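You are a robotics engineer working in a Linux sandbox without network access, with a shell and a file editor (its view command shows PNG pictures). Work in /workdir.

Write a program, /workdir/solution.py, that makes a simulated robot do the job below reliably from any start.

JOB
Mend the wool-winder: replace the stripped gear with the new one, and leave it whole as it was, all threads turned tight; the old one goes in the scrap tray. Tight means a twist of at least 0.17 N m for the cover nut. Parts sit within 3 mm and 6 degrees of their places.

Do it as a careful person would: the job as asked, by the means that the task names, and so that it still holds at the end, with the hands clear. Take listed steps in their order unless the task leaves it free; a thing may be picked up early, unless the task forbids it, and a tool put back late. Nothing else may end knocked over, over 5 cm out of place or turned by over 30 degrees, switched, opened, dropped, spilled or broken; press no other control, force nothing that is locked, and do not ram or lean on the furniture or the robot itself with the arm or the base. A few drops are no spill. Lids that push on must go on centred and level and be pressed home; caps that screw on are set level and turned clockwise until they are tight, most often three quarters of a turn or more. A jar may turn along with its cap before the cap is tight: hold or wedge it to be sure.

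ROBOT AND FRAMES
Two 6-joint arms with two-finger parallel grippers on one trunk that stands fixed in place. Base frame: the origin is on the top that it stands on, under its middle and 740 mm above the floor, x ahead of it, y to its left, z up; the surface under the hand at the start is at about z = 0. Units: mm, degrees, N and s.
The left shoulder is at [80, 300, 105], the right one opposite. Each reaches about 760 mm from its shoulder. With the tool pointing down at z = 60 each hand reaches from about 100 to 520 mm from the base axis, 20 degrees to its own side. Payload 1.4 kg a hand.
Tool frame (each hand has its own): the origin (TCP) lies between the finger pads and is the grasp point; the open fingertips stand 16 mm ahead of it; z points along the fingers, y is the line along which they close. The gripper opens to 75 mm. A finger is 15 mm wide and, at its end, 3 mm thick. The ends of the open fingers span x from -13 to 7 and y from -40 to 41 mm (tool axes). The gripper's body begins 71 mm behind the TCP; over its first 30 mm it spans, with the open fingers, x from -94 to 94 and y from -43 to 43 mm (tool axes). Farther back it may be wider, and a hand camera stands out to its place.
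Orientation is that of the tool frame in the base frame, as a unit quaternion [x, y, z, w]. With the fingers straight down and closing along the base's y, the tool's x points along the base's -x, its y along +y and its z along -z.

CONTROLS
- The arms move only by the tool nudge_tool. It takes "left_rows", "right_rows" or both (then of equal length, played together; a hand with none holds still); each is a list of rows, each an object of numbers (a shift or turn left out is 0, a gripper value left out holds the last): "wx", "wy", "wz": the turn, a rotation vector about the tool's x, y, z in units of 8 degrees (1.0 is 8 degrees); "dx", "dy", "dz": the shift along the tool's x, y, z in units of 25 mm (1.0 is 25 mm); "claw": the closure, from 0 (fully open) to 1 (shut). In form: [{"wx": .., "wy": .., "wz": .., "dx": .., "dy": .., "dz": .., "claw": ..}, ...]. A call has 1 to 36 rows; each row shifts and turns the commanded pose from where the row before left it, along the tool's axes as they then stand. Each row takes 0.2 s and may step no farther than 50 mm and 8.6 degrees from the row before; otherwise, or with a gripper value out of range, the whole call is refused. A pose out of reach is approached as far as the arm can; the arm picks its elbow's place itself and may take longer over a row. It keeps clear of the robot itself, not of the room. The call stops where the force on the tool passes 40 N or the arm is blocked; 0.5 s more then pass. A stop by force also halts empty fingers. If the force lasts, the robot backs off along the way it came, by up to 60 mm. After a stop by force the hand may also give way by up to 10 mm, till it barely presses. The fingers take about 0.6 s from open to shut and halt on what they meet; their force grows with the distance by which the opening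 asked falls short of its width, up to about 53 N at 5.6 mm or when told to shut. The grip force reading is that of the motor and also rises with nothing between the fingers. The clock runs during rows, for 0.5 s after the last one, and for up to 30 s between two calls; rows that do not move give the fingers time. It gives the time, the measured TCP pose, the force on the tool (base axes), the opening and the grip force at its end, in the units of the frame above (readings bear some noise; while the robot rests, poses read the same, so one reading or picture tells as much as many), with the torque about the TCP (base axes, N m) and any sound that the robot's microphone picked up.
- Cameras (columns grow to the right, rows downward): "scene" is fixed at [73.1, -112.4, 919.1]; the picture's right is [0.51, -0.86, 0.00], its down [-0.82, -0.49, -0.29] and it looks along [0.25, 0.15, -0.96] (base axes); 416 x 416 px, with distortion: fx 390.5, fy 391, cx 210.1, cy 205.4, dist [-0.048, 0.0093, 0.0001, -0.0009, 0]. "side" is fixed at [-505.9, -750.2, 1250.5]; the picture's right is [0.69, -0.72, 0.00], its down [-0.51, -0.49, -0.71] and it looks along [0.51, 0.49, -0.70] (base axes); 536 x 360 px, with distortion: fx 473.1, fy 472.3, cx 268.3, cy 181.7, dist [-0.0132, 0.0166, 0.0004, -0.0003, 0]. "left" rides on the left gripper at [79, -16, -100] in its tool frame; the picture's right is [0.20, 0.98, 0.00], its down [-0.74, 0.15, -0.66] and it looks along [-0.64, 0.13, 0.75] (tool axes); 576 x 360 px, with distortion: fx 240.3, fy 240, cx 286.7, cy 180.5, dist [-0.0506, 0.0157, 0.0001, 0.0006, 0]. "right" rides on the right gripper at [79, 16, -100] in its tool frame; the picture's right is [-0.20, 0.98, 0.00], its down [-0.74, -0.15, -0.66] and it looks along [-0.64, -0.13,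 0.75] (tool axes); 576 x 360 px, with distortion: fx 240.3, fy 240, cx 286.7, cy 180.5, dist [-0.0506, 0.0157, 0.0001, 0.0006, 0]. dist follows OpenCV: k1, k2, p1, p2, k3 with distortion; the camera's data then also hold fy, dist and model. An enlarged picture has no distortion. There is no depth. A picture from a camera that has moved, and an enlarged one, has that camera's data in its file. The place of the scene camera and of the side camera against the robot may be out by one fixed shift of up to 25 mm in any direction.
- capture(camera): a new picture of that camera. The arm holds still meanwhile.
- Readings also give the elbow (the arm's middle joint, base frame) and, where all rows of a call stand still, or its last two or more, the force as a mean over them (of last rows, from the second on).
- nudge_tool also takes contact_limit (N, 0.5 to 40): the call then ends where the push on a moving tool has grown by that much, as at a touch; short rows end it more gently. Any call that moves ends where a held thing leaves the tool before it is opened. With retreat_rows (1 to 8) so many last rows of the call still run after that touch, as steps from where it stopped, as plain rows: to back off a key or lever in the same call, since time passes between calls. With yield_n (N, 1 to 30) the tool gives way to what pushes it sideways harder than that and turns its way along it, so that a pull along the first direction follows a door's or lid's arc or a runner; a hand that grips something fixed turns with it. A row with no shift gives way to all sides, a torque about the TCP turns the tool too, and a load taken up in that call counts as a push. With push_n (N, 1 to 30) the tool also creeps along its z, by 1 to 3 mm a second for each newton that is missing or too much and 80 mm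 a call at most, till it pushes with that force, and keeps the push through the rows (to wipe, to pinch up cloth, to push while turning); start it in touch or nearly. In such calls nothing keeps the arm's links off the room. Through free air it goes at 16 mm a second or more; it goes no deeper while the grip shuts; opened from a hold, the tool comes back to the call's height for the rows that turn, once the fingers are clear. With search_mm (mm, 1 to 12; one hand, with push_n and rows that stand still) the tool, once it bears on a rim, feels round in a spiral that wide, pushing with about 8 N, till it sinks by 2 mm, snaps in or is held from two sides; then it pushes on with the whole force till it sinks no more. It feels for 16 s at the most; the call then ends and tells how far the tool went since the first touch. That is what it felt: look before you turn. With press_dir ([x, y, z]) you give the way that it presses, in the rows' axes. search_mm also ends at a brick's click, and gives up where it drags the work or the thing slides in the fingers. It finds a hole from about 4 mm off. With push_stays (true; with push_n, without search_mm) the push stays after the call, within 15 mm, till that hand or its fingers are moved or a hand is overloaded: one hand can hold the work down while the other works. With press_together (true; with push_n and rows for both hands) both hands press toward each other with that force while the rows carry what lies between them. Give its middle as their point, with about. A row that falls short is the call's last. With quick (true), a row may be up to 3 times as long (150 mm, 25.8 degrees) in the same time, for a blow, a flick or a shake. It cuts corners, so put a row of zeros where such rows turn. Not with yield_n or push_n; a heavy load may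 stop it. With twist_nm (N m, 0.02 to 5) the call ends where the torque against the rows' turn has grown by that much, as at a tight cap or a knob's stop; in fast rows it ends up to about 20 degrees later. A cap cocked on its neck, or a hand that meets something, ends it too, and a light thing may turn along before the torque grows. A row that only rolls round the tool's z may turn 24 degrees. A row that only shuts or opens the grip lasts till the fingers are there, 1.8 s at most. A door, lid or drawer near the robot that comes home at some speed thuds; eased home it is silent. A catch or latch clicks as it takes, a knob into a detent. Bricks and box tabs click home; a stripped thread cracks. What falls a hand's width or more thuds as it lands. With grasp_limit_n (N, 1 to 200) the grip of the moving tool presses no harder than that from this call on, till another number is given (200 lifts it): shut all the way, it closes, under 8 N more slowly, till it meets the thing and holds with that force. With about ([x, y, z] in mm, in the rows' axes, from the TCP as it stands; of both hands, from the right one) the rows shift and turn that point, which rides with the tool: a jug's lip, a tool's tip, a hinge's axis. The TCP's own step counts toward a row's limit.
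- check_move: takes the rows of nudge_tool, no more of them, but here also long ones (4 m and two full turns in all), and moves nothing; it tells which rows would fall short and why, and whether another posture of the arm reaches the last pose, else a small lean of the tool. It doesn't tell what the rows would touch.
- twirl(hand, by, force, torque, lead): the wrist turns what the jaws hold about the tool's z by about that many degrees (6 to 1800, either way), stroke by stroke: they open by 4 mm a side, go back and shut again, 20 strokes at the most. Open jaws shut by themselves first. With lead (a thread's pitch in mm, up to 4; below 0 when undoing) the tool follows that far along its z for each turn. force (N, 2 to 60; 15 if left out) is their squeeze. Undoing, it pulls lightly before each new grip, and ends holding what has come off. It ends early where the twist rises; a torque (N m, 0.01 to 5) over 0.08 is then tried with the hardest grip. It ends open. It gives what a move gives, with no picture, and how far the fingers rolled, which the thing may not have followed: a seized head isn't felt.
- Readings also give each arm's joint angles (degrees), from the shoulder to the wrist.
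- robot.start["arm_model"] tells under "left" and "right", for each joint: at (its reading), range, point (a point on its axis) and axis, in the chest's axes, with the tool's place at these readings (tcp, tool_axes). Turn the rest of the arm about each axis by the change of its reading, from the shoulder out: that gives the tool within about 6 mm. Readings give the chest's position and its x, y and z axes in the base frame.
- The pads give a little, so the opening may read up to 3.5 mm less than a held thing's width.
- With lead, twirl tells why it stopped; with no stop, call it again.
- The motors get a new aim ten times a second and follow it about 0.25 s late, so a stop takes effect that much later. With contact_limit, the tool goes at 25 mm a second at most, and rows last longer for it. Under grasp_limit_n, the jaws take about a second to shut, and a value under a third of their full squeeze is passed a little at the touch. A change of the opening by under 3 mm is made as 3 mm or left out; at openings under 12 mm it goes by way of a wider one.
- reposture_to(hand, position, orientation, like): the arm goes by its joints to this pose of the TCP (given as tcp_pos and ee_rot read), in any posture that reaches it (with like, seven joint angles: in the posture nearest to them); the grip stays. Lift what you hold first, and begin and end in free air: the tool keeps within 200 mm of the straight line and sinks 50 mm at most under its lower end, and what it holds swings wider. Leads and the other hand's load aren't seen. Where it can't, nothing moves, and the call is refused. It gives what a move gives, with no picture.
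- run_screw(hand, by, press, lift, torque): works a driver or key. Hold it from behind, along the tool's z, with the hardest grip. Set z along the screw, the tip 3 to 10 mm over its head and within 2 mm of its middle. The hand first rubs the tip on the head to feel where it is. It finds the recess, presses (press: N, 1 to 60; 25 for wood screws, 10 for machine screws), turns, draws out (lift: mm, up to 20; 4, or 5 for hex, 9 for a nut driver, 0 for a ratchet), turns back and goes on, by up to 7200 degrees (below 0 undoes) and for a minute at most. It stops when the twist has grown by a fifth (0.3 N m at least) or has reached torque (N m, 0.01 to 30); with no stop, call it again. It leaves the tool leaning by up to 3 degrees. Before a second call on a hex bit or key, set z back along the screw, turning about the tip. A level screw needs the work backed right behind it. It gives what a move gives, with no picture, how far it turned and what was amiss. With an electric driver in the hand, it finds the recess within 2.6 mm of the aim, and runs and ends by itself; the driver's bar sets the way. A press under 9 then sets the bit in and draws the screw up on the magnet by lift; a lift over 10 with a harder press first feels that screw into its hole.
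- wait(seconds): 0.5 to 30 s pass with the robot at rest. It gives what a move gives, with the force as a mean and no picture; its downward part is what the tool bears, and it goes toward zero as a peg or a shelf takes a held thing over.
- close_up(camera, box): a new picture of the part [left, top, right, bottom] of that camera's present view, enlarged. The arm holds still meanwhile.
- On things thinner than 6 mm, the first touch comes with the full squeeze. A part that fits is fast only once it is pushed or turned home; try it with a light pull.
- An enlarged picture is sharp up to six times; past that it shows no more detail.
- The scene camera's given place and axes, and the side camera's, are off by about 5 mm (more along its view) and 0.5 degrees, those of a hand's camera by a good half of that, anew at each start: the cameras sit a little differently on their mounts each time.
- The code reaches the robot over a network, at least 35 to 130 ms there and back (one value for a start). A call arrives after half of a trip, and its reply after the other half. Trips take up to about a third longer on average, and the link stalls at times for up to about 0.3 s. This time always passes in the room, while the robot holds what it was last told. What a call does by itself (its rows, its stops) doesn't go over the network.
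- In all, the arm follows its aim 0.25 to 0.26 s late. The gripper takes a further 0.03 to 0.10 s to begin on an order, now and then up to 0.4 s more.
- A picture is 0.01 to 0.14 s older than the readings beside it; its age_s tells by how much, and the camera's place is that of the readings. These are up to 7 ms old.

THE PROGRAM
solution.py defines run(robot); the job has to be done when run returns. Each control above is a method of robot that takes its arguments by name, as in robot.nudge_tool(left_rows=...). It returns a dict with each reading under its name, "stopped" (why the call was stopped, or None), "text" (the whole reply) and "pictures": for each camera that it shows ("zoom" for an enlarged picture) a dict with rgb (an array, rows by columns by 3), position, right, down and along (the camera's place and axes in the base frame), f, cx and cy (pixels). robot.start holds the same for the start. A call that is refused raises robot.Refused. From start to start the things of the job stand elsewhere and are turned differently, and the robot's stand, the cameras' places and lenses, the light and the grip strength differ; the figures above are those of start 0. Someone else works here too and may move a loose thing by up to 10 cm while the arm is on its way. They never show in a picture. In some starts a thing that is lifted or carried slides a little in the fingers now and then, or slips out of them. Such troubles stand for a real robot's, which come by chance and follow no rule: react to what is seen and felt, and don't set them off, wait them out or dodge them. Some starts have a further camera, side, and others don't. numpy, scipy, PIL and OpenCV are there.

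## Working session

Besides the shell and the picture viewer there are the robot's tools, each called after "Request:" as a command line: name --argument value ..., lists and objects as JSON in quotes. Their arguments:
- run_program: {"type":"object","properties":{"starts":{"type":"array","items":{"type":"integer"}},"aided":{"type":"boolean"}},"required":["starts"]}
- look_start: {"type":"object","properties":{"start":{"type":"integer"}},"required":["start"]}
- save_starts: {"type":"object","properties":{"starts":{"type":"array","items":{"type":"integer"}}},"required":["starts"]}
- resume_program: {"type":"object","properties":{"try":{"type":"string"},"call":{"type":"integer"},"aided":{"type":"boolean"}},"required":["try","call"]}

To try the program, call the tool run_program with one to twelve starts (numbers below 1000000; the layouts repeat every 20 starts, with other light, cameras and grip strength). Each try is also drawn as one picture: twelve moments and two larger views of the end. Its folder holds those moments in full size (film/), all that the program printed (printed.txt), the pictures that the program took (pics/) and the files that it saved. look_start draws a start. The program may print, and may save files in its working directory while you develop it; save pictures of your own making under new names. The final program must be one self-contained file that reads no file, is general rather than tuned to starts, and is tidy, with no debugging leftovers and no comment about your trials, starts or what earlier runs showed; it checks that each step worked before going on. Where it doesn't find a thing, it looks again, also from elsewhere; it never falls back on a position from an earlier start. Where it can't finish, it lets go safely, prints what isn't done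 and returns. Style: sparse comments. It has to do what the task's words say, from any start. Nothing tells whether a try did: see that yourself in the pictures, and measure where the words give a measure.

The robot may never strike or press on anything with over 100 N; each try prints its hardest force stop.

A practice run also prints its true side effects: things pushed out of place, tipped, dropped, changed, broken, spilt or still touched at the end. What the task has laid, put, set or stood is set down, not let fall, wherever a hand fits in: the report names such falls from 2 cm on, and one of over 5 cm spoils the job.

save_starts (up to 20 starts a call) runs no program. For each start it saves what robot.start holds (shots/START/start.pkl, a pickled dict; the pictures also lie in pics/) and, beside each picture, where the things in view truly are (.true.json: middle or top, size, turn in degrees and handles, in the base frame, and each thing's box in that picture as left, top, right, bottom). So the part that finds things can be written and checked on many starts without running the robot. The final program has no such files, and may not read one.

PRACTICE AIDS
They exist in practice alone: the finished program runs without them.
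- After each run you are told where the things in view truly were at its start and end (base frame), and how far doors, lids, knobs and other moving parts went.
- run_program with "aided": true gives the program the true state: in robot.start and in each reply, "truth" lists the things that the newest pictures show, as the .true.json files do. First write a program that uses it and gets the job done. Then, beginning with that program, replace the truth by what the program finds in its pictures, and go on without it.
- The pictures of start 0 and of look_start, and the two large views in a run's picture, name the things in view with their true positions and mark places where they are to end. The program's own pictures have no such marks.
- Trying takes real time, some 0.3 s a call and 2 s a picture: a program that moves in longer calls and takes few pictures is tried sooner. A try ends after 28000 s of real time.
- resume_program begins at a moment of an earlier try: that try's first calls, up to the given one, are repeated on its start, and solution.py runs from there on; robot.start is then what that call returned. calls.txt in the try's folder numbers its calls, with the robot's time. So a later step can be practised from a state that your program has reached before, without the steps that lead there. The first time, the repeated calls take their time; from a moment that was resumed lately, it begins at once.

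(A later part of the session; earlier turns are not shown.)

```bash
cd /workdir; cat src/c_model.py src/d_fit.py
```

```text
# ---------------------------------------------------------------- the things
# The winder's frame has x along the base toward the yarn guide and z up from the table.
# A part's own frame has its origin under its axis, at its foot.

BOARD_TOP, COVER_FOOT, NUT_FOOT, HUB_TOP, STUD_TOP, PIN_TOP = 6.0, 39.4, 44.4, 56.4, 54.5, 37.5
STUD_X, DRIVE_X, IDLER_X, SPINDLE_X, HANDLE_X = (-106.1, 76.0), -52.1, -7.15, 22.85, 1.0
PITCH, THREAD, TIGHT = 1.0, 6.7, 0.17

BASE = [Block((-129.8, -42.4, 6), (129.8, 42.4, 19.65), 'blue', shiny=True),
        Lathe([(1.8, 20), (1.8, 82)], None, (122, 30.5)),
        Hull([(x, 30 + 8.2 * np.cos(a), 89 + 8.2 * np.sin(a)) for x in (120, 124) for a in np.arange(12) * np.pi / 6]),
        Lathe([(28.3, 20), (28.3, 30)], None, (DRIVE_X, 0)), Lathe([(13.2, 20), (13.2, 30)], None, (SPINDLE_X, 0)),
        Lathe([(3, 20), (3, PIN_TOP - 1), (2, PIN_TOP)], 'metal', (IDLER_X, 0), False)]
BASE += [Lathe(profile, look, (x, 0), False) for x in (DRIVE_X, SPINDLE_X) for profile, look in (
    ([(9, 30), (9, 37.5)], None), ([(6.95, 38), (6.95, HUB_TOP - 1), (6, HUB_TOP)], 'black'))]
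BASE += [Lathe(profile, look, (x, 0), False) for x in STUD_X for profile, look in (
    ([(8, 20), (8, 38)], None), ([(8, 39.5), (8, 39.6)], 'metal'),
    ([(2.85, 39.6), (2.85, STUD_TOP - 1), (2, STUD_TOP)], 'metal'))]
COVER = [Block((-106.95, -19.9, 0), (106.95, 19.9, 5), 'metal', shiny=True),
         Block((-3.7, -15.8, 5), (5.7, 15.8, 19), 'black', 1.0)]
NUT = [prism(10, [(10.3, 0), (12.5, 2.6), (12.5, 15), (10.4, 18)], 'black')]
WHEEL = [Lathe([(26, 0), (27, 1), (27, 12), (25, 14)], 'red'),
         Lathe([(5.2, 14), (5.2, 36), (4, 37.6)], 'wood', (-18, 0), False)]
CONE = [Lathe([(25, 0), (25, 4.2), (17.1, 4.2), (13.75, 71.5), (11, 76)], 'cream')]
OLD_GEAR, NEW_GEAR = ([Teeth(24, 16.1, 19.2, 10, look),
                       Lathe([(8, 10), (8, 17.2), (7.2, 18), (3.3, 18), (3.3, 17)], look, inner=True)]
                      for look in ('yellow', 'white'))
TRAY = [Block((-50, -42.5, 0), (50, 42.5, 4), 'orange')]
TRAY += [Block((x, -42.5, 4), (x + 3, 42.5, 22), 'orange') for x in (-50, 47)]
TRAY += [Block((-50, y, 4), (50, y + 3, 22), 'orange') for y in (-42.5, 39.5)]
LEAFLET = np.array([(x, 155 + 0.33 * z, z) for x in range(-420, 421, 20) for z in range(0, 270, 15)], float)


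def finger_slices(width, cuts):
    """cuts: along the tool's z, the span in x and the thickness."""
    return [Hull([(x, side * (width / 2 + y), z) for z, x0, x1, thick in pair for x in (x0, x1) for y in (0, thick)])
            for side in (-1, 1) for pair in zip(cuts, cuts[1:])]


@lru_cache(None)
def finger_solids(width):
    return finger_slices(width, [(16, -9, 6, 3), (-25, -32, 9, 12), (-55, -60, 11, 28), (-75, -90, 12, 28)]) + [
        Block((-90, -70, -80), (14, 70, -70), None)]


@lru_cache(None)
def hand_solids(width):
    cuts = [(16, -6, 7, 3), (-20, -34, 9, 11), (-40, -55, 10, 20), (-53, -92, 11, 28), (-72, -92, 12, 28)]
    return finger_slices(width, cuts) + [Block((-95, -48, -95), (12, 48, -71), None),
                                         Block((-100, -38, -215), (-8, 38, -95), None),
                                         Block((-8, -34, -135), (100, 34, -82), None)]


@lru_cache(None)
def hand_skin(width):
    return skin_of(hand_solids(width), 12)


def fingertips(width):
    cuts = [(16, -3.9, 5.9, 0.2, 2.25), (14.5, -4.5, 6.5, -0.3, 2.75), (0, -18.7, 6.5, 0, 5.3)]
    return [(Hull([(x, side * (width / 2 + y), z) for z, x0, x1, y0, y1 in cuts for x in (x0, x1) for y in (y0, y1)],
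                  'dark'), np.eye(4)) for side in (-1, 1)]


# ---------------------------------------------------------------- pictures

class View:
    def __init__(self, picture):
        self.rgb = np.asarray(picture['rgb'])
        self.f, self.cx, self.cy = picture['f'], picture['cx'], picture['cy']
        self.fy = picture.get('fy', self.f)
        self.dist = np.array(picture.get('dist', np.zeros(5)), float)
        axes = np.c_[picture['right'], picture['down'], picture['along']]
        self.T = frame(picture['position'], Rotation.from_matrix(axes).as_matrix())
        self.size = np.array(self.rgb.shape[1::-1])
        self.smooth = cv2.GaussianBlur(self.rgb.astype(np.float32), (0, 0), 0.7)

    def project(self, P):
        z = np.maximum(P[..., 2], 1.0)
        x, y = P[..., 0] / z, P[..., 1] / z
        k1, k2, p1, p2, k3 = self.dist
        r = np.minimum(x * x + y * y, 4.0)
        g = 1 + r * (k1 + r * (k2 + r * k3))
        return np.stack([self.cx + self.f * (x * g + 2 * p1 * x * y + p2 * (r + 2 * x * x)),
                         self.cy + self.fy * (y * g + p1 * (r + 2 * y * y) + 2 * p2 * x * y)], -1)

    def rays(self, uv):
        K = np.array([[self.f, 0, self.cx], [0, self.fy, self.cy], [0, 0, 1]])
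        xy = cv2.undistortPoints(np.array(uv, float).reshape(-1, 1, 2), K, self.dist)[:, 0]
        return np.c_[xy, np.ones(len(xy))]

    def inside(self, uv, margin=0):
        return ((uv >= margin) & (uv <= self.size - 1 - margin)).all(-1)

    def sample(self, uv):
        uv = uv.astype(np.float32)
        return cv2.remap(self.smooth, uv[..., 0], uv[..., 1], cv2.INTER_LINEAR, borderMode=cv2.BORDER_REPLICATE)


def likeness(look, rgb):
    """How far a colour is that of a material, from 0 to 1."""
    r, g, b = (rgb[..., i] + 8.0 for i in range(3))
    if look == 'blue':
        return ramp(b / g, 0.9, 1.1) * ramp(b / r, 1.15, 1.45)
    if look == 'green':
        return ramp(g / r, 1.05, 1.2) * ramp(g / b, 1.03, 1.15)
    if look == 'red':
        return ramp(r / g, 1.5, 2.2) * ramp((r + 2 * b) / g, 3.1, 3.6)
    if look == 'orange':
        return ramp(r / g, 1.3, 1.55) * ramp(g / b, 1.15, 1.4) * ramp(r, 80, 120)
    if look == 'yellow':
        return ramp(g / b, 1.5, 2.0) * ramp(r / g, 1.0, 1.15) * ramp(r / g, 1.9, 1.6)
    if look == 'cream':
        return ramp(r / b, 1.03, 1.15) * ramp(r / g, 0.85, 0.97) * ramp(r / g, 1.4, 1.25) * ramp(g, 50, 90)
    if look == 'wood':
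        return ramp(r / b, 1.25, 1.5) * ramp(r / g, 1.05, 1.15) * ramp(r / g, 1.9, 1.6)
    if look == 'white':
        return ramp(r / g, 0.8, 0.93) * ramp(r / b, 1.6, 1.35) * ramp(r / b, 0.75, 0.9) * ramp(g, 70, 120)
    brightest = np.maximum(np.maximum(r, g), b)
    if look == 'metal':
        return ramp(brightest / np.minimum(np.minimum(r, g), b), 1.6, 1.25)
    high, low = {'dark': (190, 140), 'black': (120, 60)}[look]
    return ramp(brightest, high, low) * (1 - likeness('green', rgb) * ramp(g, 40, 70))


def visible_edges(view, T, solids, screens, spacing=5.0):
    """Edge points that the view shows. solids: (solid, pose in the body); screens: (solid, pose in the camera)."""
    pixel = norm(put(T, np.mean([put(S, s.points).mean(0) for s, S in solids], 0))) / view.f
    everything = [(s, T @ S) for s, S in solids] + list(screens)
    found = [np.zeros((0, 12))]
    for k, (solid, S) in enumerate(solids):
        if solid.look is None:
            continue
        rows = solid.edges(inv(T @ S)[:3, 3], spacing * pixel)
        P = put(T @ S, rows[:, :3])
        keep = view.inside(view.project(P), 4) & (P[:, 2] > 20)
        rows, P = rows[keep], P[keep]
        for j, (other, O) in enumerate(everything):
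            back = inv(O)
            if j == k and len(solid.pieces) == 1:
                continue
            if j < len(solids):
                margin, near = (-0.15, 0.0) if j == k else (0.2 + pixel, 2.0 + 3 * pixel)
            else:
                margin, near = 1.0 + 2 * pixel, 0.0
            keep = ~hidden(other, back[:3, 3], put(back, P - near * unit(P)), margin)
            rows, P = rows[keep], P[keep]
        found.append(np.c_[put(S, rows[:, :3]), rows[:, 3:6] @ S[:3, :3].T, rows[:, 6:9] @ S[:3, :3].T,
                           rows[:, 9:], np.full(len(rows), k)])
    return np.vstack(found)


class Probe:
    """The edges that a picture shows near those of a model: up to three candidates for each model point."""

    def __init__(self, view, T, rows, looks, reach):
        self.view, self.rows = view, rows
        P = put(T, rows[:, :3])
        self.uv = view.project(P)
        along = unit(view.project(P + 0.1 * rows[:, 3:6] @ T[:3, :3].T) - self.uv)
        self.normal = np.c_[along[:, 1], -along[:, 0]]
        outward = view.project(P + 0.1 * rows[:, 6:9] @ T[:3, :3].T) - self.uv
        self.normal *= np.where((self.normal * outward).sum(1) < 0, -1, 1)[:, None]
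        self.pixel = P[:, 2] / view.f
        half = int(np.clip(reach / np.median(self.pixel), 3, 60)) + 3
        steps = np.arange(-2 * half, 2 * half + 1) / 2
        line = self.uv[:, None] + steps[:, None] * self.normal[:, None]
        colour = sum(view.sample(line + shift * along[:, None]) for shift in (-1.5, 0, 1.5)) / 3
        slope = norm(colour[:, 2:] - colour[:, :-2], axis=2)[:, 3:-3]
        inner, outer = colour[:, :-8], colour[:, 8:]
        contrast = slope / (0.25 * (inner + outer).mean(2) + 25)
        fitting = np.zeros_like(slope)
        for look in set(looks):
            mine = looks == look
            a, b = likeness(look, inner[mine]), likeness(look, outer[mine])
            fitting[mine] = np.where(rows[mine, 9:10] > 0, a * (1 - 0.8 * b), 0.3 * a * b)
        score = ramp(contrast, 0.03, 0.2) * (0.05 + fitting) * view.inside(line[:, 4:-4], 2)
        before, here, after = slope[:, :-2], slope[:, 1:-1], slope[:, 2:]
        score = np.where((here > before) & (here >= after), score[:, 1:-1], 0)
        offset = steps[5:-5] + 0.25 * np.clip((before - after) / np.minimum(before - 2 * here + after, -1e-6), -1, 1)
        best = np.argsort(-score, axis=1)[:, :3]
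        self.score, self.offset = np.take_along_axis(score, best, 1), np.take_along_axis(offset, best, 1)

    def shift(self, T):
        return ((self.view.project(put(T, self.rows[:, :3])) - self.uv) * self.normal).sum(1)

    def weigh(self, T, spread):
        """Each point's distance from its likeliest edges, the trust in them and its spread, all in pixels."""
        sigma = np.maximum(np.hypot(spread, 0.5 * (self.rows[:, 9] == 0.5)) / self.pixel, 0.6)
        gaps = self.offset - self.shift(T)[:, None]
        weights = self.score * np.exp(-0.5 * (gaps / sigma[:, None]) ** 2)
        total = weights.sum(1)
        return (weights * gaps).sum(1) / (total + 1e-9), total / (total + 0.1), sigma


class Fit:
    """The pose, in the camera's frame, at which a body's edges meet those in the views.

    The guess is trusted by sigma (mm, degrees), in the body's axes and about the given centre.
    """

    def __init__(self, views, solids, guess, sigma, screens=(), centre=(0, 0, 0), reaches=(8, 3, 1.2)):
        looks = np.array([str(s.look) for s, _ in solids])
        pivot, prior = frame(centre), np.diag(1 / np.array(sigma, float) ** 2)
        self.x, self.T, self.info, self.probes = np.zeros(6), guess, prior, []

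        def pose(x):
            return guess @ pivot @ twist(x) @ inv(pivot)

        for reach in reaches:
            self.probes = []
            for view in views:
                rows = visible_edges(view, self.T, solids, screens)
                if len(rows) > 3:
                    self.probes.append(Probe(view, self.T, rows, looks[rows[:, 11].astype(int)], reach))
            for spread in reach * np.geomspace(0.6, 0.17, 7):
                self.info, pull = prior.copy(), -prior @ self.x
                nudged = [pose(self.x + 0.01 * e) for e in np.eye(6)]
                for probe in self.probes:
                    gap, trust, sigma_px = probe.weigh(self.T, spread)
                    J = (np.array([probe.shift(T) for T in nudged]).T - probe.shift(self.T)[:, None]) / 0.01
                    weighted = J.T * (0.3 * trust / sigma_px ** 2)
                    self.info += weighted @ J
                    pull += weighted @ gap
                self.x += np.linalg.solve(self.info, pull)
                self.T = pose(self.x)
        self.trust = np.concatenate([[]] + [p.weigh(self.T, 0.3)[1] for p in self.probes])
        rows = np.vstack([np.zeros((0, 12))] + [p.rows for p in self.probes])
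        self.outline, self.solid = rows[:, 9] > 0, rows[:, 11]
        self.count = int(self.outline.sum())
        self.match = min(self.match_of(self.outline), self.match_of(np.abs(rows[:, 3]) < 0.99))

    def match_of(self, chosen):
        chosen = chosen & self.outline
        return float(self.trust[chosen].sum() / (chosen.sum() + 3))


def outline(half_x, half_y, z, count=40):
    a = np.linspace(0, 2 * np.pi, count, endpoint=False)
    round_ = np.c_[np.cos(a), np.sin(a)]
    return np.c_[round_ / np.abs(round_).max(1)[:, None] * (half_x, half_y), np.full(count, z)]


def ring(radius, z, count=12):
    a = np.linspace(0, 2 * np.pi, count, endpoint=False)
    return np.c_[radius * np.cos(a), radius * np.sin(a), np.full(count, z)]


def colour_map(view, look, screens):
    """Where the view shows a material; what may be a known thing instead is left in doubt."""
    found = likeness(look, view.smooth)
    for solid, T in screens:
        P = put(T, solid.points)
        if solid.look in (None, look) and P[:, 2].min() > 5:
            cv2.fillConvexPoly(found, cv2.convexHull(np.int32(np.clip(view.project(P), -9999, 9999))), 0.3)
    return found


def search(view, camera, marks, z, middle, span, yaws, step, screens=()):
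    """The level pose at which the colours best match the marks, (look, wanted or not, points), and how well."""
    back, maps = inv(camera), {look: colour_map(view, look, screens) for look, _, _ in marks}

    def best(middle, span, yaws, step):
        x, y = (np.arange(-(s // step), s // step + 1) * step + m for m, s in zip(middle, span))
        spots = np.c_[np.repeat(x, len(y)), np.tile(y, len(x)), np.full(len(x) * len(y), z)]
        scores = np.ones((len(yaws), len(spots)))
        for score, yaw in zip(scores, yaws):
            for look, wanted, points in marks:
                uv = view.project(put(back, spots)[:, None] + points @ (back[:3, :3] @ turn((0, 0, yaw))).T)
                u, v = np.moveaxis(np.clip(np.round(uv), 0, view.size - 1).astype(int), 2, 0)
                score *= np.where(view.inside(uv), np.abs(maps[look][v, u] - (not wanted)), 0.4).mean(1)
        i, j = np.unravel_index(scores.argmax(), scores.shape)
        near = (scores > 0.97 * scores[i, j]) & (norm(spots - spots[j], axis=1) < 3 * step)
        near &= np.abs(np.array(yaws) - yaws[i])[:, None] < 20
        return spots[np.nonzero(near)[1]].mean(0), np.array(yaws)[np.nonzero(near)[0]].mean(), scores[i, j]

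    spot, yaw, _ = best(middle, span, yaws, step)
    fine = yaw + np.linspace(-1, 1, 9) * (yaws[1] - yaws[0]) if len(yaws) > 1 else yaws
    spot, yaw, score = best(spot[:2], (1.5 * step, 1.5 * step), fine, step / 3)
    return flat(*spot, yaw), float(score)
```

```bash
cd /workdir; cat src/d_marks.py src/d_outline.py src/e_arm.py src/f_hand.py
```

```text
MARKS = {
    'board': [('green', True, outline(362, 132, 0, 80)), ('green', False, outline(378, 148, 0, 80))],
    'base': [('blue', True, outline(122, 34, 20)), ('green', False, outline(126, 39, 16)),
             ('blue', False, outline(138, 51, 12))],
    'winder': [('red', True, ring(20, 56) + (DRIVE_X, 0, 0))],
    'tray': [('orange', True, np.vstack([outline(45, 37, 18, 24), ring(20, 4)])),
             ('orange', False, outline(58, 50, 18, 24))],
    'new gear': [('white', True, np.vstack([ring(12, 8), ring(8, 8)])), ('white', False, ring(25, 5)),
                 ('green', True, ring(27, 0))],
}


class Sheet:
    """A view, made coarse, in three layers: the likeness to a material and the edges by their direction."""

    def __init__(self, view, camera, colours, point, cell):
        self.view, self.back = view, inv(camera)
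        scale = min(1, put(self.back, point)[2] / view.f / cell)
        size = np.maximum(np.round(view.size * scale), 8).astype(int)
        self.scale = size / view.size
        small, colours = (cv2.resize(layer, tuple(size), interpolation=cv2.INTER_AREA) for layer in (view.smooth, colours))
        gx, gy = self.slopes(small)
        strength = (gx * gx + gy * gy).sum(2) + (0.06 * (small.mean(2) + 25)) ** 2
        self.layers = np.float32(np.dstack([colours - 0.3, (gx * gx - gy * gy).sum(2) / strength,
                                            2 * (gx * gy).sum(2) / strength]))

    @staticmethod
    def slopes(image):
        return cv2.Sobel(image, -1, 1, 0) / 8, cv2.Sobel(image, -1, 0, 1) / 8

    def pixels(self, points):
        return np.clip((self.view.project(put(self.back, points)) + 0.5) * self.scale - 0.5, -150, 600)

    def scores(self, chunks, shifts):
        """How well the shape of these convex chunks is met at each shift in pixels."""
        corners = [self.pixels(chunk) for chunk in chunks]
        low, high = np.floor(np.vstack(corners).min(0)) - 4, np.ceil(np.vstack(corners).max(0)) + 5
        size = (high - low).astype(int)
        mask = np.zeros(4 * size[::-1], np.float32)
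        for uv in corners:
            cv2.fillConvexPoly(mask, cv2.convexHull(np.int32(4 * (uv - low) + 2)), 1)
        mask = cv2.resize(mask, tuple(size), interpolation=cv2.INTER_AREA)
        band = cv2.dilate(mask, np.ones((5, 5))) - mask
        gx, gy = self.slopes(mask)
        weight = np.hypot(gx, gy) + 1e-6
        shape = np.dstack([mask / mask.sum() - band / band.sum(), (gx * gx - gy * gy) / weight / weight.sum(),
                           2 * gx * gy / weight / weight.sum()])
        first, last = shifts.min(0), shifts.max(0)
        window = cv2.warpAffine(self.layers, np.c_[np.eye(2), -low - first], tuple(size + last - first))
        met = cv2.dilate(cv2.matchTemplate(window, shape, cv2.TM_CCORR), np.ones((3, 3)))
        return met[shifts[:, 1] - first[1], shifts[:, 0] - first[0]]


def attitudes(tilts, step, yaws=(0,)):
    found = []
    for tilt, yaw in product(tilts, yaws):
        for a in np.linspace(0, 2 * np.pi, int(360 * np.sin(np.radians(tilt)) / step) + 1, endpoint=False):
            found.append(turn(tilt * np.array([np.cos(a), np.sin(a), 0])) @ turn((0, 0, yaw)))
    return found


def match_shape(sheets, chunks, turns, middle, span, step, ground, most):
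    """For each turn, how well a shape is met at best near the middle, and its pose there; the best first.

    Its lowest point is on the ground, or up to so much over it.
    """
    centre = (np.vstack(chunks).min(0) + np.vstack(chunks).max(0)) / 2
    spots = middle + np.array(list(product(*(np.arange(-(s // step), s // step + 1) * step for s in span))))
    shifts = [np.round(sheet.pixels(spots) - sheet.pixels(middle)).astype(int) for sheet in sheets]
    found = []
    for R in turns:
        turned = [(chunk - centre) @ R.T for chunk in chunks]
        air = spots[:, 2] + np.vstack(turned)[:, 2].min() - ground
        score = np.mean([sheet.scores([chunk + middle for chunk in turned], shift)
                         for sheet, shift in zip(sheets, shifts)], 0)
        score -= 0.06 * ramp(air, 3, 7) + 0.03 * (np.maximum(air - most, 0) + np.maximum(-3 - air, 0))
        spot = spots[score > score.max() - 0.003].mean(0)
        found.append((float(score.max()), frame(spot - R @ centre, R), spot))
    return sorted(found, key=lambda item: -item[0])


# ---------------------------------------------------------------- arms

JOINTS = [0, 1, 3, 4, 5, 6]
STIFFNESS = np.array([375, 375, 375, 22, 15, 15])


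def spin(axis, point, degrees):
    R = cv2.Rodrigues(axis * np.radians(degrees))[0]
    return frame(point - R @ point, R)


def downward(p, yaw):
    """The tool pointing down; at yaw 0 it closes along y and its camera is toward -x."""
    return frame(p, turn((0, 0, yaw)) @ np.diag([-1.0, 1, -1]))


def tool_yaw(T):
    return yaw_of(T @ downward((0, 0, 0), 0))


class Chain:
    def __init__(self, model, chest):
        self.axes = unit(np.array(model['axis'], float)[JOINTS])
        self.points = np.array(model['point'], float)[JOINTS] + chest
        self.home, self.limits = np.array(model['at'], float)[JOINTS], np.array(model['range'], float)[JOINTS]
        self.tool = frame(np.array(model['tcp']) + chest, Rotation.from_matrix(np.array(model['tool_axes']).T).as_matrix())

    def forward(self, q):
        T, axes, points = np.eye(4), [], []
        for axis, point, angle in zip(self.axes, self.points, q - self.home):
            axes.append(T[:3, :3] @ axis)
            points.append(T[:3, :3] @ point + T[:3, 3])
            T = T @ spin(axis, point, angle)
        return T @ self.tool, np.array(axes), np.array(points)

    def solve(self, target, seed=None):
        """The joint angles for a pose, whatever their limits; None if it is out of reach."""
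        if seed is None:
            reach = target[:2, 3] - self.points[0, :2]
            azimuth = np.degrees(np.arctan2(reach[1], reach[0]))
            roll = wrap(np.degrees(np.arctan2(-target[0, 1], target[1, 1])) - azimuth)
            seed = self.home + [azimuth * self.axes[0, 2], 0, 10, -10, 0, roll * np.sign(self.axes[5, 2])]
        q = np.array(seed, float)
        for _ in range(25):
            T, axes, points = self.forward(q)
            error = np.r_[target[:3, 3] - T[:3, 3], 150 * cv2.Rodrigues(target[:3, :3] @ T[:3, :3].T)[0][:, 0]]
            if norm(error) < 0.1:
                return q
            J = np.c_[np.cross(axes, T[:3, 3] - points), 150 * axes].T
            step = np.degrees(np.linalg.solve(J.T @ J + 20 * np.eye(6), J.T @ error))
            q += step * min(1, 25 / np.abs(step).max())
        return None

    def slack(self, q):
        return float(np.minimum(q - self.limits[:, 0], self.limits[:, 1] - q).min())

    def bent(self, read, q, errors):
        """Where the tool is when it reads so. errors: 6 joint offsets, 3 sags, the tilt and height of the foot."""
        _, axes, points = self.forward(q)
        angles = errors[:6].copy()
        angles[1:4] += errors[6:9] * norm((points[5] - points[1:4])[:, :2], axis=1) / 300
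        T = frame(points[0] + (0, 0, errors[11]), turn((errors[9], errors[10], 0))) @ frame(-points[0])
        for axis, point, angle in zip(axes, points, angles):
            T = T @ spin(axis, point, angle)
        return T @ read


class Belief:
    """A Kalman filter over both arms' errors, their cameras' seats and the winder's place on the board."""

    ARM = np.array([0.4, 0.6, 0.6, 1.8, 1.8, 1.8, 0.6, 0.6, 0.6, 0.3, 0.3, 2.0])
    SEAT = np.array([0.25, 0.2, 0.5, 0.3, 0.3, 0.3])
    NOISE = np.array([0.4, 0.4, 0.25, 0.08, 0.08, 0.1])

    def __init__(self):
        self.x = np.zeros(39)
        self.P = np.diag(np.r_[self.ARM, self.SEAT, self.ARM, self.SEAT, 50, 50, 10] ** 2)
        self.play = {'left': np.zeros(3), 'right': np.zeros(3)}

    def winder(self, x=None):
        x = self.x if x is None else x
        return flat(x[36], x[37], 0, x[38])

    def loosen(self, mm, degrees):
        self.P[36:, 36:] += np.diag([mm, mm, degrees]) ** 2

    def set_winder(self, T):
        self.x[36:] = T[0, 3], T[1, 3], yaw_of(T)
        self.loosen(30, 10)

    def tool(self, arm, read, q, x=None):
        x = self.x if x is None else x
        return frame(self.play[arm.name]) @ arm.chain.bent(read, q, x[arm.slot:arm.slot + 12])

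    def seat(self, arm, x=None):
        x = self.x if x is None else x
        return twist(x[arm.slot + 12:arm.slot + 18]) @ arm.camera_seat

    def update(self, arm, fit, centre):
        """Take in a sighting of the winder. What stays unexplained counts as play, till the next one."""
        pivot = frame(centre)
        self.play[arm.name] = np.zeros(3)

        def miss(x):
            seen = self.tool(arm, arm.read, arm.q, x) @ self.seat(arm, x) @ fit.T
            return untwist(inv(self.winder(x) @ pivot) @ seen @ pivot)

        joints = np.arange(arm.slot, arm.slot + 6)
        self.P[joints, joints] += 0.015 ** 2
        gap = miss(self.x)
        H = np.array([miss(self.x + 0.01 * e) - gap for e in np.eye(39)]).T / 0.01
        noise = 2 * inv(fit.info) + np.diag(self.NOISE ** 2)
        if gap @ np.linalg.solve(H @ self.P @ H.T + noise, gap) > 40:
            self.loosen(10, 5)
        S = H @ self.P @ H.T + noise
        if gap @ np.linalg.solve(S, gap) > 40:
            S += 10 * noise
        gain = self.P @ H.T @ inv(S)
        self.x -= gain @ gap
        self.P -= gain @ S @ gain.T
        self.play[arm.name] = -self.winder()[:3, :3] @ (self.NOISE ** 2 * np.linalg.solve(noise, miss(self.x)))[:3]
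        say('   winder', arm.name, '%.2f' % fit.match, fit.count, gap, 'play', self.play[arm.name], brief(self.winder()))


class Setback(Exception):
    """A step didn't work as planned."""


class Arm:
    """Takes and gives poses as the tool truly stands, so far as the belief knows it."""

    def __init__(self, robot, belief, name):
        self.robot, self.belief, self.name, self.slot = robot, belief, name, 18 * (name == 'right')
        self.chain = Chain(robot.start['arm_model'][name], np.array(robot.start['chest position']))
        self.foot = self.chain.points[0, :2]
        self.other, self.held, self.gripped, self.strain, self.heard = None, None, 0.0, None, ''
        self.note(robot.start)
        self.lens = View(robot.start['pictures'][name])
        self.mount = self.camera_seat = inv(self.read) @ self.lens.T

    def note(self, reply):
        mine = {key[len(self.name) + 1:]: value for key, value in reply.items() if key.startswith(self.name + '_')}
        self.read = frame(mine['tcp_pos'], Rotation.from_quat(mine['ee_rot']).as_matrix())
        self.q, self.width = np.array(mine['joint angles'])[JOINTS], mine['grip_width']
        self.force, self.torque = np.array(mine.get('mean force', mine['force'])), np.array(mine['wrist_torque'])
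        self.stopped = reply['stopped']
        self.heard += reply.get('heard') or ''
        if f'{self.name} hand' in (self.stopped or ''):
            self.strain = None

    def emptied(self):
        return self.held is not None and self.width < self.gripped - 4.5

    def pose(self):
        return self.belief.tool(self, self.read, self.q)

    def camera(self):
        return self.pose() @ self.belief.seat(self)

    def skin(self):
        return put(self.pose(), hand_skin(round(self.width)))

    def lowest(self, T, load=None):
        """The least height of the hand at a pose, and of a part that it holds."""
        points = [solid.points for solid in hand_solids(round(self.width))]
        return put(T, np.vstack(points + ([put(load.T, load.skin)] if load else [])))[:, 2].min()

    def azimuth(self, p):
        return float(np.degrees(np.arctan2(p[1] - self.foot[1], p[0] - self.foot[0])))

    def slack(self, T):
        """How far the joints keep from their limits at a pose."""
        q = self.chain.solve(T)
        return -1.0 if q is None else self.chain.slack(q - self.belief.x[self.slot:self.slot + 6])

    def leaned(self, T):
        """The pose, leaning outward as far as it has to for the wrist to get there."""
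        outward = turn((0, 0, self.azimuth(T[:3, 3])))[:, 1]
        for lean in range(0, 60, 3):
            leaning = frame(T[:3, 3], turn(-lean * outward) @ T[:3, :3])
            q = self.chain.solve(leaning)
            if q is not None and q[3] - self.belief.x[self.slot + 3] < self.chain.limits[3, 1] - 3:
                return leaning
        return T

    def line(self, A, B, mm=30.0, degrees=8.0):
        """Poses from A to B, swinging round the arm's foot and rolling the way that the wrist can."""
        def numbers(T):
            tilt = unit(np.cross((0, 0, -1), T[:3, 2])) * (180 - tilt_of(T))
            yaw = tool_yaw(frame(R=turn(-tilt)) @ T)
            azimuth = self.azimuth(T[:3, 3])
            return np.r_[azimuth, norm(T[:2, 3] - self.foot), T[2, 3], tilt[:2], azimuth + wrap(yaw - azimuth)]

        def pose(azimuth, radius, z, tilt_x, tilt_y, yaw):
            return frame(put(flat(*self.foot, z, azimuth), (radius, 0, 0)),
                         turn((tilt_x, tilt_y, 0)) @ downward((0, 0, 0), yaw)[:3, :3])

        a, b = numbers(A), numbers(B)
        count = int(max(norm((B - A)[:3, 3]) / mm, norm((b - a)[3:]) / degrees)) + 2
        steps = np.r_[0.5, np.ones(count - 2), 0.5]
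        return [pose(*v) for v in a + np.outer(np.cumsum(steps) / steps.sum(), b - a)]

    def through(self, corners):
        return [T for A, B in zip(corners, corners[1:]) if norm(untwist(inv(A) @ B)) > 0.1 for T in self.line(A, B)]

    def reading_for(self, T, q):
        read = T
        for _ in range(2):
            q = self.chain.solve(read, q)
            if q is None:
                raise Setback('a pose is out of reach')
            read = read @ inv(self.belief.tool(self, read, q)) @ T
        return read, q

    def bearing(self, T, force, at=(0, 0, 0)):
        """Where to aim the soft joints so that the tool, held at T, bears with this force at a point of its own."""
        q = self.chain.solve(T, self.q)
        reached, axes, points = self.chain.forward(q)
        torques = np.cross(axes, put(T, at) - points) @ force / 1000
        return self.chain.forward(q + np.degrees(torques / STIFFNESS))[0] @ inv(reached) @ T

    def nudge(self, rows, **options):
        for first in range(0, len(rows), 36):
            reply = self.robot.nudge_tool(**{self.name + '_rows': rows[first:first + 36]}, **options)
            self.note(reply)
            self.other.note(reply)
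            if self.emptied():
                raise Setback(f'the {self.held.name} has slipped out')
            if self.stopped:
                return False
        return True

    def rows(self, poses, aim=None, split=True):
        """Rows through the poses, from where the tool is or else from where it was last aimed."""
        last, q = (self.read, self.q) if aim is None else self.reading_for(aim, self.q)
        rows = []
        for T in poses:
            read, q = self.reading_for(T, q)
            step = untwist(inv(last) @ read) / (25, 25, 25, 8, 8, 8)
            count = int(split * max(norm(step[:3]) / 1.95, norm(step[3:]) / 1.07)) + 1
            rows += [dict(zip(('dx', 'dy', 'dz', 'wx', 'wy', 'wz'), map(float, step / count)))] * count
            last = read
        return rows

    def follow(self, poses, aim=None, **options):
        return self.nudge(self.rows(poses, aim), **options)

    def go(self, T, mm=30.0, aim=None, **options):
        return self.follow(self.line(self.pose() if aim is None else aim, T, mm), aim, **options)

    def bear(self, T, force, at=(0, 0, 0)):
        """Pull up, or with a force below 0 push down, keeping the pose T."""
        goal, aim = self.bearing(T, np.array([0.0, 0, force]), at), self.strain and self.strain[1]
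        self.strain = T, goal
        self.go(goal, 1.5, aim)
        say('   bear', self.name, force, (self.pose() - T)[:3, 3], turn_of(self.pose() @ inv(T)), self.force, self.width)

    def relax(self):
        if self.strain:
            (T, aim), self.strain = self.strain, None
            self.go(T, 1.5, aim)

    def lower(self, T, beyond):
        """Go down toward a pose, or that far beyond it, till something is met; gives the height over it."""
        height = np.inf
        for _ in range(4):
            met = not self.go(raised(T, -beyond), 1.2, contact_limit=5)
            height, before = (self.pose() - T)[2, 3], height
            say('   lower', (self.pose() - T)[:3, 3], turn_of(self.pose() @ inv(T)), self.force, met)
            if not met or height < 1 or before - height < 1:
                break
        return height

    def settle(self, T, within=0.4, tries=4):
        for _ in range(tries):
            miss = untwist(inv(T) @ self.pose())
            if norm(miss[:2]) < within and abs(miss[2]) < 1.5 and norm(miss[3:]) < 0.6:
                break
            self.follow([T])

    def jaws(self, width, force=200):
        self.nudge([{'claw': float(np.clip(1 - width / 75, 0, 1))}], grasp_limit_n=force)

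    def look(self, spots=(), whole=True):
        """Pictures of the hand's camera: the whole view and an enlarged one of each (point, size) in it."""
        views = [View(self.robot.capture(camera=self.name)['pictures'][self.name])] if whole else []
        back, size = inv(self.camera()), self.lens.size
        for point, mm in spots:
            P = put(back, point)
            uv = self.lens.project(P)
            if P[2] > 30 and self.lens.inside(uv, -20):
                half = size * np.clip(mm * self.lens.f / P[2] / size[1], 1 / 6, 0.7) / 2
                uv = np.clip(uv, half, size - half)
                box = [int(v) for v in np.r_[uv - half, uv + half]]
                views.append(View(self.robot.close_up(camera=self.name, box=box)['pictures']['zoom']))
        if views:
            self.read = views[-1].T @ inv(self.mount)
        return views

    def find_fingertips(self):
        """The camera's true seat, from the open fingertips in its view."""
        tool = self.pose()
        views = self.look([(put(tool, (0, side * self.width / 2, 6)), 50) for side in (-1, 1)])
        fit = Fit(views, fingertips(self.width), inv(self.camera_seat), [3, 3, 3, 0.3, 0.3, 0.3], (), (0, 0, 10))
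        say('tips', '%.2f %.2f' % (fit.match_of(fit.solid == 0), fit.match_of(fit.solid == 1)), inv(fit.T)[:3, 3])
        found = min(fit.match_of(fit.solid == side) for side in (0, 1)) > 0.65
        if found:
            self.camera_seat = inv(fit.T)
        return found
```

```bash
cd /workdir; cat src/g_bench.py
```

```text
# ---------------------------------------------------------------- the bench

class Part:
    """T is its pose in the frame of its holder: the winder, an arm or, with None, the bench.

    holds: the heights and widths at which it can be gripped, the usual one first. It goes onto a peg that ends
    at the height peg, and looks the same after a turn by period. It counts as lost till it is seen to rest well.
    """

    def __init__(self, name, solids, seat=np.eye(4), holds=((0, 0),), peg=0.0, period=360):
        self.name, self.solids, self.seat, self.holds, self.width = name, solids, seat, holds, holds[0][1]
        self.peg, self.period, self.holder, self.T, self.lost, self.fast = peg, period, 'winder', seat, False, False
        self.skin, self.hulls = skin_of(solids), [planes_of(solid.points) for solid in solids]
        self.height, self.half = self.skin[:, 2].max(), np.abs(self.skin[:, :2]).max(0)
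        self.long, self.look = self.half[0] > 2 * self.half[1], solids[0].look
        self.yaws = (90, 270) if self.long else range(0, 360, 10)
        plain = [solid for solid in solids if solid.look == self.look]
        self.chunks, body = [chunk for solid in plain for chunk in solid.chunks], skin_of(plain)
        inner, top = (0.85 * body + 0.15 * body.mean(0))[::len(body) // 50 + 1], body[0, 2]
        self.marks = [(self.look, True, inner), (self.look, False, outline(*self.half + 6 + top / 2, top / 2, 24))]

    def grasp(self, yaw, pitch=0, height=None):
        at = flat(HANDLE_X * self.long, 0, self.holds[0][0] if height is None else height, yaw)
        return at @ frame(R=turn((0, pitch, 0))) @ downward((0, 0, 10), 0)

    def standoff(self, grasp):
        """How far back from a grasp the fingertips are clear of the part."""
        return max(26, 24 - put(inv(grasp), self.skin)[:, 2].min())


class Bench:
    """Where everything is, and the looks that keep it known."""

    def __init__(self, robot):
        self.robot, self.belief = robot, Belief()
        self.left, self.right = self.arms = [Arm(robot, self.belief, name) for name in ('left', 'right')]
        self.left.other, self.right.other = self.right, self.left
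        self.base, self.tray = Part('base', BASE), Part('scrap tray', TRAY)
        self.cover = Part('cover', COVER, flat(np.mean(STUD_X), 0, COVER_FOOT), [(12.5, 9.5)], HUB_TOP)
        self.nuts = [Part('cover nut', NUT, flat(x, 0, NUT_FOOT), [(11, 24), (7, 24)], STUD_TOP, 36) for x in STUD_X]
        self.wheel = Part('hand wheel', WHEEL, flat(DRIVE_X, 0, 46.4), [(7.5, 53.5)], HUB_TOP)
        self.cone = Part('cone', CONE, flat(SPINDLE_X, 0, 46.4), [(38, 30)], HUB_TOP)
        self.old, self.new = (Part(name, solids, flat(IDLER_X, 0, 20, 7.5), [(17.2, 15.5), (8, 35)], PIN_TOP, 15)
                              for name, solids in (('stripped gear', OLD_GEAR), ('new gear', NEW_GEAR)))
        self.parts = [self.base, self.cover, *self.nuts, self.wheel, self.cone, self.old, self.new, self.tray]
        self.new.holder = self.tray.holder = None
        self.board = flat(0, 0, -999)

    def pose_of(self, part):
        if part.holder is None:
            return part.T
        return (self.belief.winder() if part.holder == 'winder' else part.holder.pose()) @ part.T

    def assign(self, part, holder, T=None):
        """Note the part's holder, and its pose in the base frame if that has changed."""
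        T = self.pose_of(part) if T is None else T
        for arm in self.arms:
            arm.held = part if arm is holder else None if arm.held is part else arm.held
        part.holder, part.T = holder, np.eye(4)
        part.T = inv(self.pose_of(part)) @ T

    def off_seat(self, part):
        """How far a part is beside its seat and over it, and how much it leans."""
        T = inv(self.belief.winder() @ part.seat) @ self.pose_of(part)
        beside = norm(T[:2, 3]) + part.long * part.half[0] * abs(T[1, 0])
        return beside, T[2, 3], tilt_of(T)

    def seated(self, part):
        beside, over, lean = self.off_seat(part)
        say('   seat %.1f %.1f %.1f' % (beside, over, lean))
        return max(beside, over) < 2.8 and lean < 4

    def on_peg(self, part):
        beside, over, lean = self.off_seat(part)
        return beside < 6 and lean < 12 and part.seat[2, 3] + over < part.peg - 0.5

    def in_tray(self, part):
        T = inv(self.tray.T) @ self.pose_of(part)
        return part.holder is None and (np.abs(put(T, part.skin)) < (50, 42.5, 30)).all()

    def on_board(self, points):
        return (np.abs(put(inv(self.board), points)[..., :2]) < (372, 142)).all(-1)

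    def obstacles(self, arm, skip=(), other_hand=True):
        points = [put(self.pose_of(part), part.skin) for part in self.parts
                  if part not in skip and part.holder is not arm]
        points += [arm.other.skin()] * other_hand
        return np.vstack(points + [put(self.board, LEAFLET)])

    @staticmethod
    def clearance(points, poses, width, load=None, most=20.0):
        """How near the hand, and a part that it holds, comes to the points."""
        hulls, least = [solid.pieces[0] for solid in hand_solids(round(width))], most
        for T in poses:
            local = (points - T[:3, 3]) @ T[:3, :3]
            near = local[local[:, 2] < 16 + most]
            near = near[(np.abs(near[:, :2]) < (100 + most, 70 + most)).all(1)]
            least = min(least, gap_to(hulls, near))
            if load:
                near = put(inv(load.T), local)
                least = min(least, gap_to(load.hulls, near[near[:, 2] > -most]))
        return least

    def screens(self, camera, parts):
        """All that may hide the parts from a camera, in that camera's frame."""
        back = inv(camera)
        found = [(solid, back @ self.pose_of(part)) for part in self.parts if part not in parts
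                 for solid in part.solids]
        return found + [(solid, back @ arm.pose()) for arm in self.arms for solid in finger_solids(round(arm.width))]

    def fit_winder(self, arm, rough=False):
        """The winder's fit in the hand's camera or None, the point where it is surest, and the whole view."""
        winder = self.belief.winder()
        parts = [part for part in self.parts if part.holder == 'winder']
        solids = [(solid, part.T) for part in parts for solid in part.solids]
        centre = np.clip(put(inv(winder), arm.pose()[:3, 3]), (-110, -40, 40), (110, 40, 40))
        views = arm.look([(put(winder, (x, 0, 30)), 100) for x in (-95, -10, 85)])
        screens, fits = self.screens(arm.camera(), parts), []
        for span in (0, 20, 130)[rough:]:
            guess = inv(arm.camera()) @ winder
            if span:
                found, _ = search(views[0], arm.camera(), MARKS['base'], 0, winder[:2, 3], (span, span),
                                  yaw_of(winder) + np.linspace(-1, 1, 13) * (6 + span / 4), 3 + span / 20)
                guess = Fit(views[:1], solids, inv(arm.camera()) @ found, [10, 10, 10, 5, 5, 5], screens, centre,
                            (16, 8, 3)).T
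            fits.append(Fit(views, solids, guess, [3, 3, 3, 1, 1, 1], screens, centre, (5, 2, 1)))
            if fits[-1].match > 0.6:
                break
        fit = max(fits, key=lambda fit: fit.match + 0.03 * (fit is fits[0]))
        say('   winder tries', ['%.2f' % f.match for f in fits], fit.count) if len(fits) > 1 else 0
        return fit if fit.match > 0.45 and fit.count > 150 else None, centre, views[0]

    def sight_winder(self, arm, rough=False):
        """Bring the belief up to date from the hand's camera; False if that doesn't show the winder."""
        fit, centre, view = self.fit_winder(arm, rough)
        if fit:
            self.belief.update(arm, fit, centre)
            self.look_round(arm, view)
        return fit is not None

    def sight(self, arm, part, sigma=(3, 3, 3, 0.7, 0.7, 5)):
        """Bring a part's pose up to date from enlarged views; False if it isn't near where it was thought."""
        T, middle = self.pose_of(part), part.height / 2
        spots = [(x, 0, 5) for x in (-80, 0, 80)] if part.long else [(0, 0, middle)]
        views = arm.look([(put(T, spot), 10 + 2 * np.hypot(part.half[1], middle)) for spot in spots], False)
        solids, screens = [(solid, np.eye(4)) for solid in part.solids], self.screens(arm.camera(), [part])

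        def best(shifts, phases, sigma, reaches):
            fits = [Fit(views, solids, inv(arm.camera()) @ T @ flat(*shift, yaw), sigma, screens, (0, 0, middle), reaches)
                    for shift, yaw in product(shifts, phases)]
            return max(fits, key=lambda fit: fit.match + 0.03 * (fit is fits[0]))

        phases = (0, -part.period / 3, part.period / 3) if part.period < 360 else (0,)
        fit = best([(0, 0, 0)], range(0, 360, 20) if part is self.wheel and part.lost else phases, sigma, (4, 1.8, 0.8))
        if fit.match < 0.66:
            wide = best(4 * np.vstack([np.eye(3), -np.eye(3)]), phases, np.maximum(sigma, (4, 4, 3, 3, 3, 4)), (6, 2.5, 0.8))
            say('   wide %.2f %.2f' % (fit.match, wide.match))
            fit = wide if wide.match > fit.match + 0.1 else fit
        say('   sight', self.robot.n, part.name, '%.2f' % fit.match, fit.count, untwist(inv(T) @ arm.camera() @ fit.T), brief(arm.camera() @ fit.T))
        keep_fit(self, arm, part, fit)
        seen = fit.match > 0.45 and fit.count > 20
        if seen:
            self.assign(part, part.holder, arm.camera() @ fit.T)
        return seen

    def marks_near(self, arm, part, view, span):
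        yaws = yaw_of(part.T) + (np.linspace(-1, 1, 13) * (6 + span / 3) if part.long else np.zeros(1))
        return search(view, arm.camera(), part.marks, BOARD_TOP * self.on_board(part.T[:3, 3]), part.T[:2, 3],
                      (span, span), yaws, 4, self.screens(arm.camera(), [part]))

    def spot(self, arm, part, view, span):
        """Seek a loose part in the hand's view, that far round its last place."""
        last, (part.T, score) = part.T, self.marks_near(arm, part, view, span)
        say('   spot', part.name, span, '%.2f' % score, brief(part.T), 'was', brief(last))
        if score > 0.25 and self.sight(arm, part, (5, 5, 5, 1, 1, 8)):
            return True
        part.T = last
        return False

    def look_round(self, arm, view):
        """Seek anew the loose parts that the view ought to show and doesn't."""
        for part in self.parts:
            if part.holder is None and not part.lost and part is not self.tray:
                P = put(inv(arm.camera()) @ part.T, [(0, 0, part.height / 2)])
                if (P[0, 2] > 50 and view.inside(view.project(P), 25)[0]
                        and not any(hidden(solid, inv(T)[:3, 3], put(inv(T), P), 8)[0]
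                                    for solid, T in self.screens(arm.camera(), [part]))
                        and self.marks_near(arm, part, view, 8)[1] < 0.2):
                    self.spot(arm, part, view, 120)

    def sheet(self, view, camera, part, point):
        """A view made ready for seeking a part's shape. Pale parts have much the colour of the table."""
        colours = colour_map(view, part.look, self.screens(camera, [part]))
        if part.look in ('cream', 'white', 'metal'):
            rays = view.rays(np.indices(view.size).T.reshape(-1, 2)) @ camera[:3, :3].T
            spots = camera[:3, 3] + rays * (BOARD_TOP - camera[2, 3]) / np.minimum(rays[:, 2:], -0.01)
            colours[~self.on_board(spots).reshape(colours.shape)] = 0.3
        return Sheet(view, camera, colours, point, part.half[1] / 10)
```

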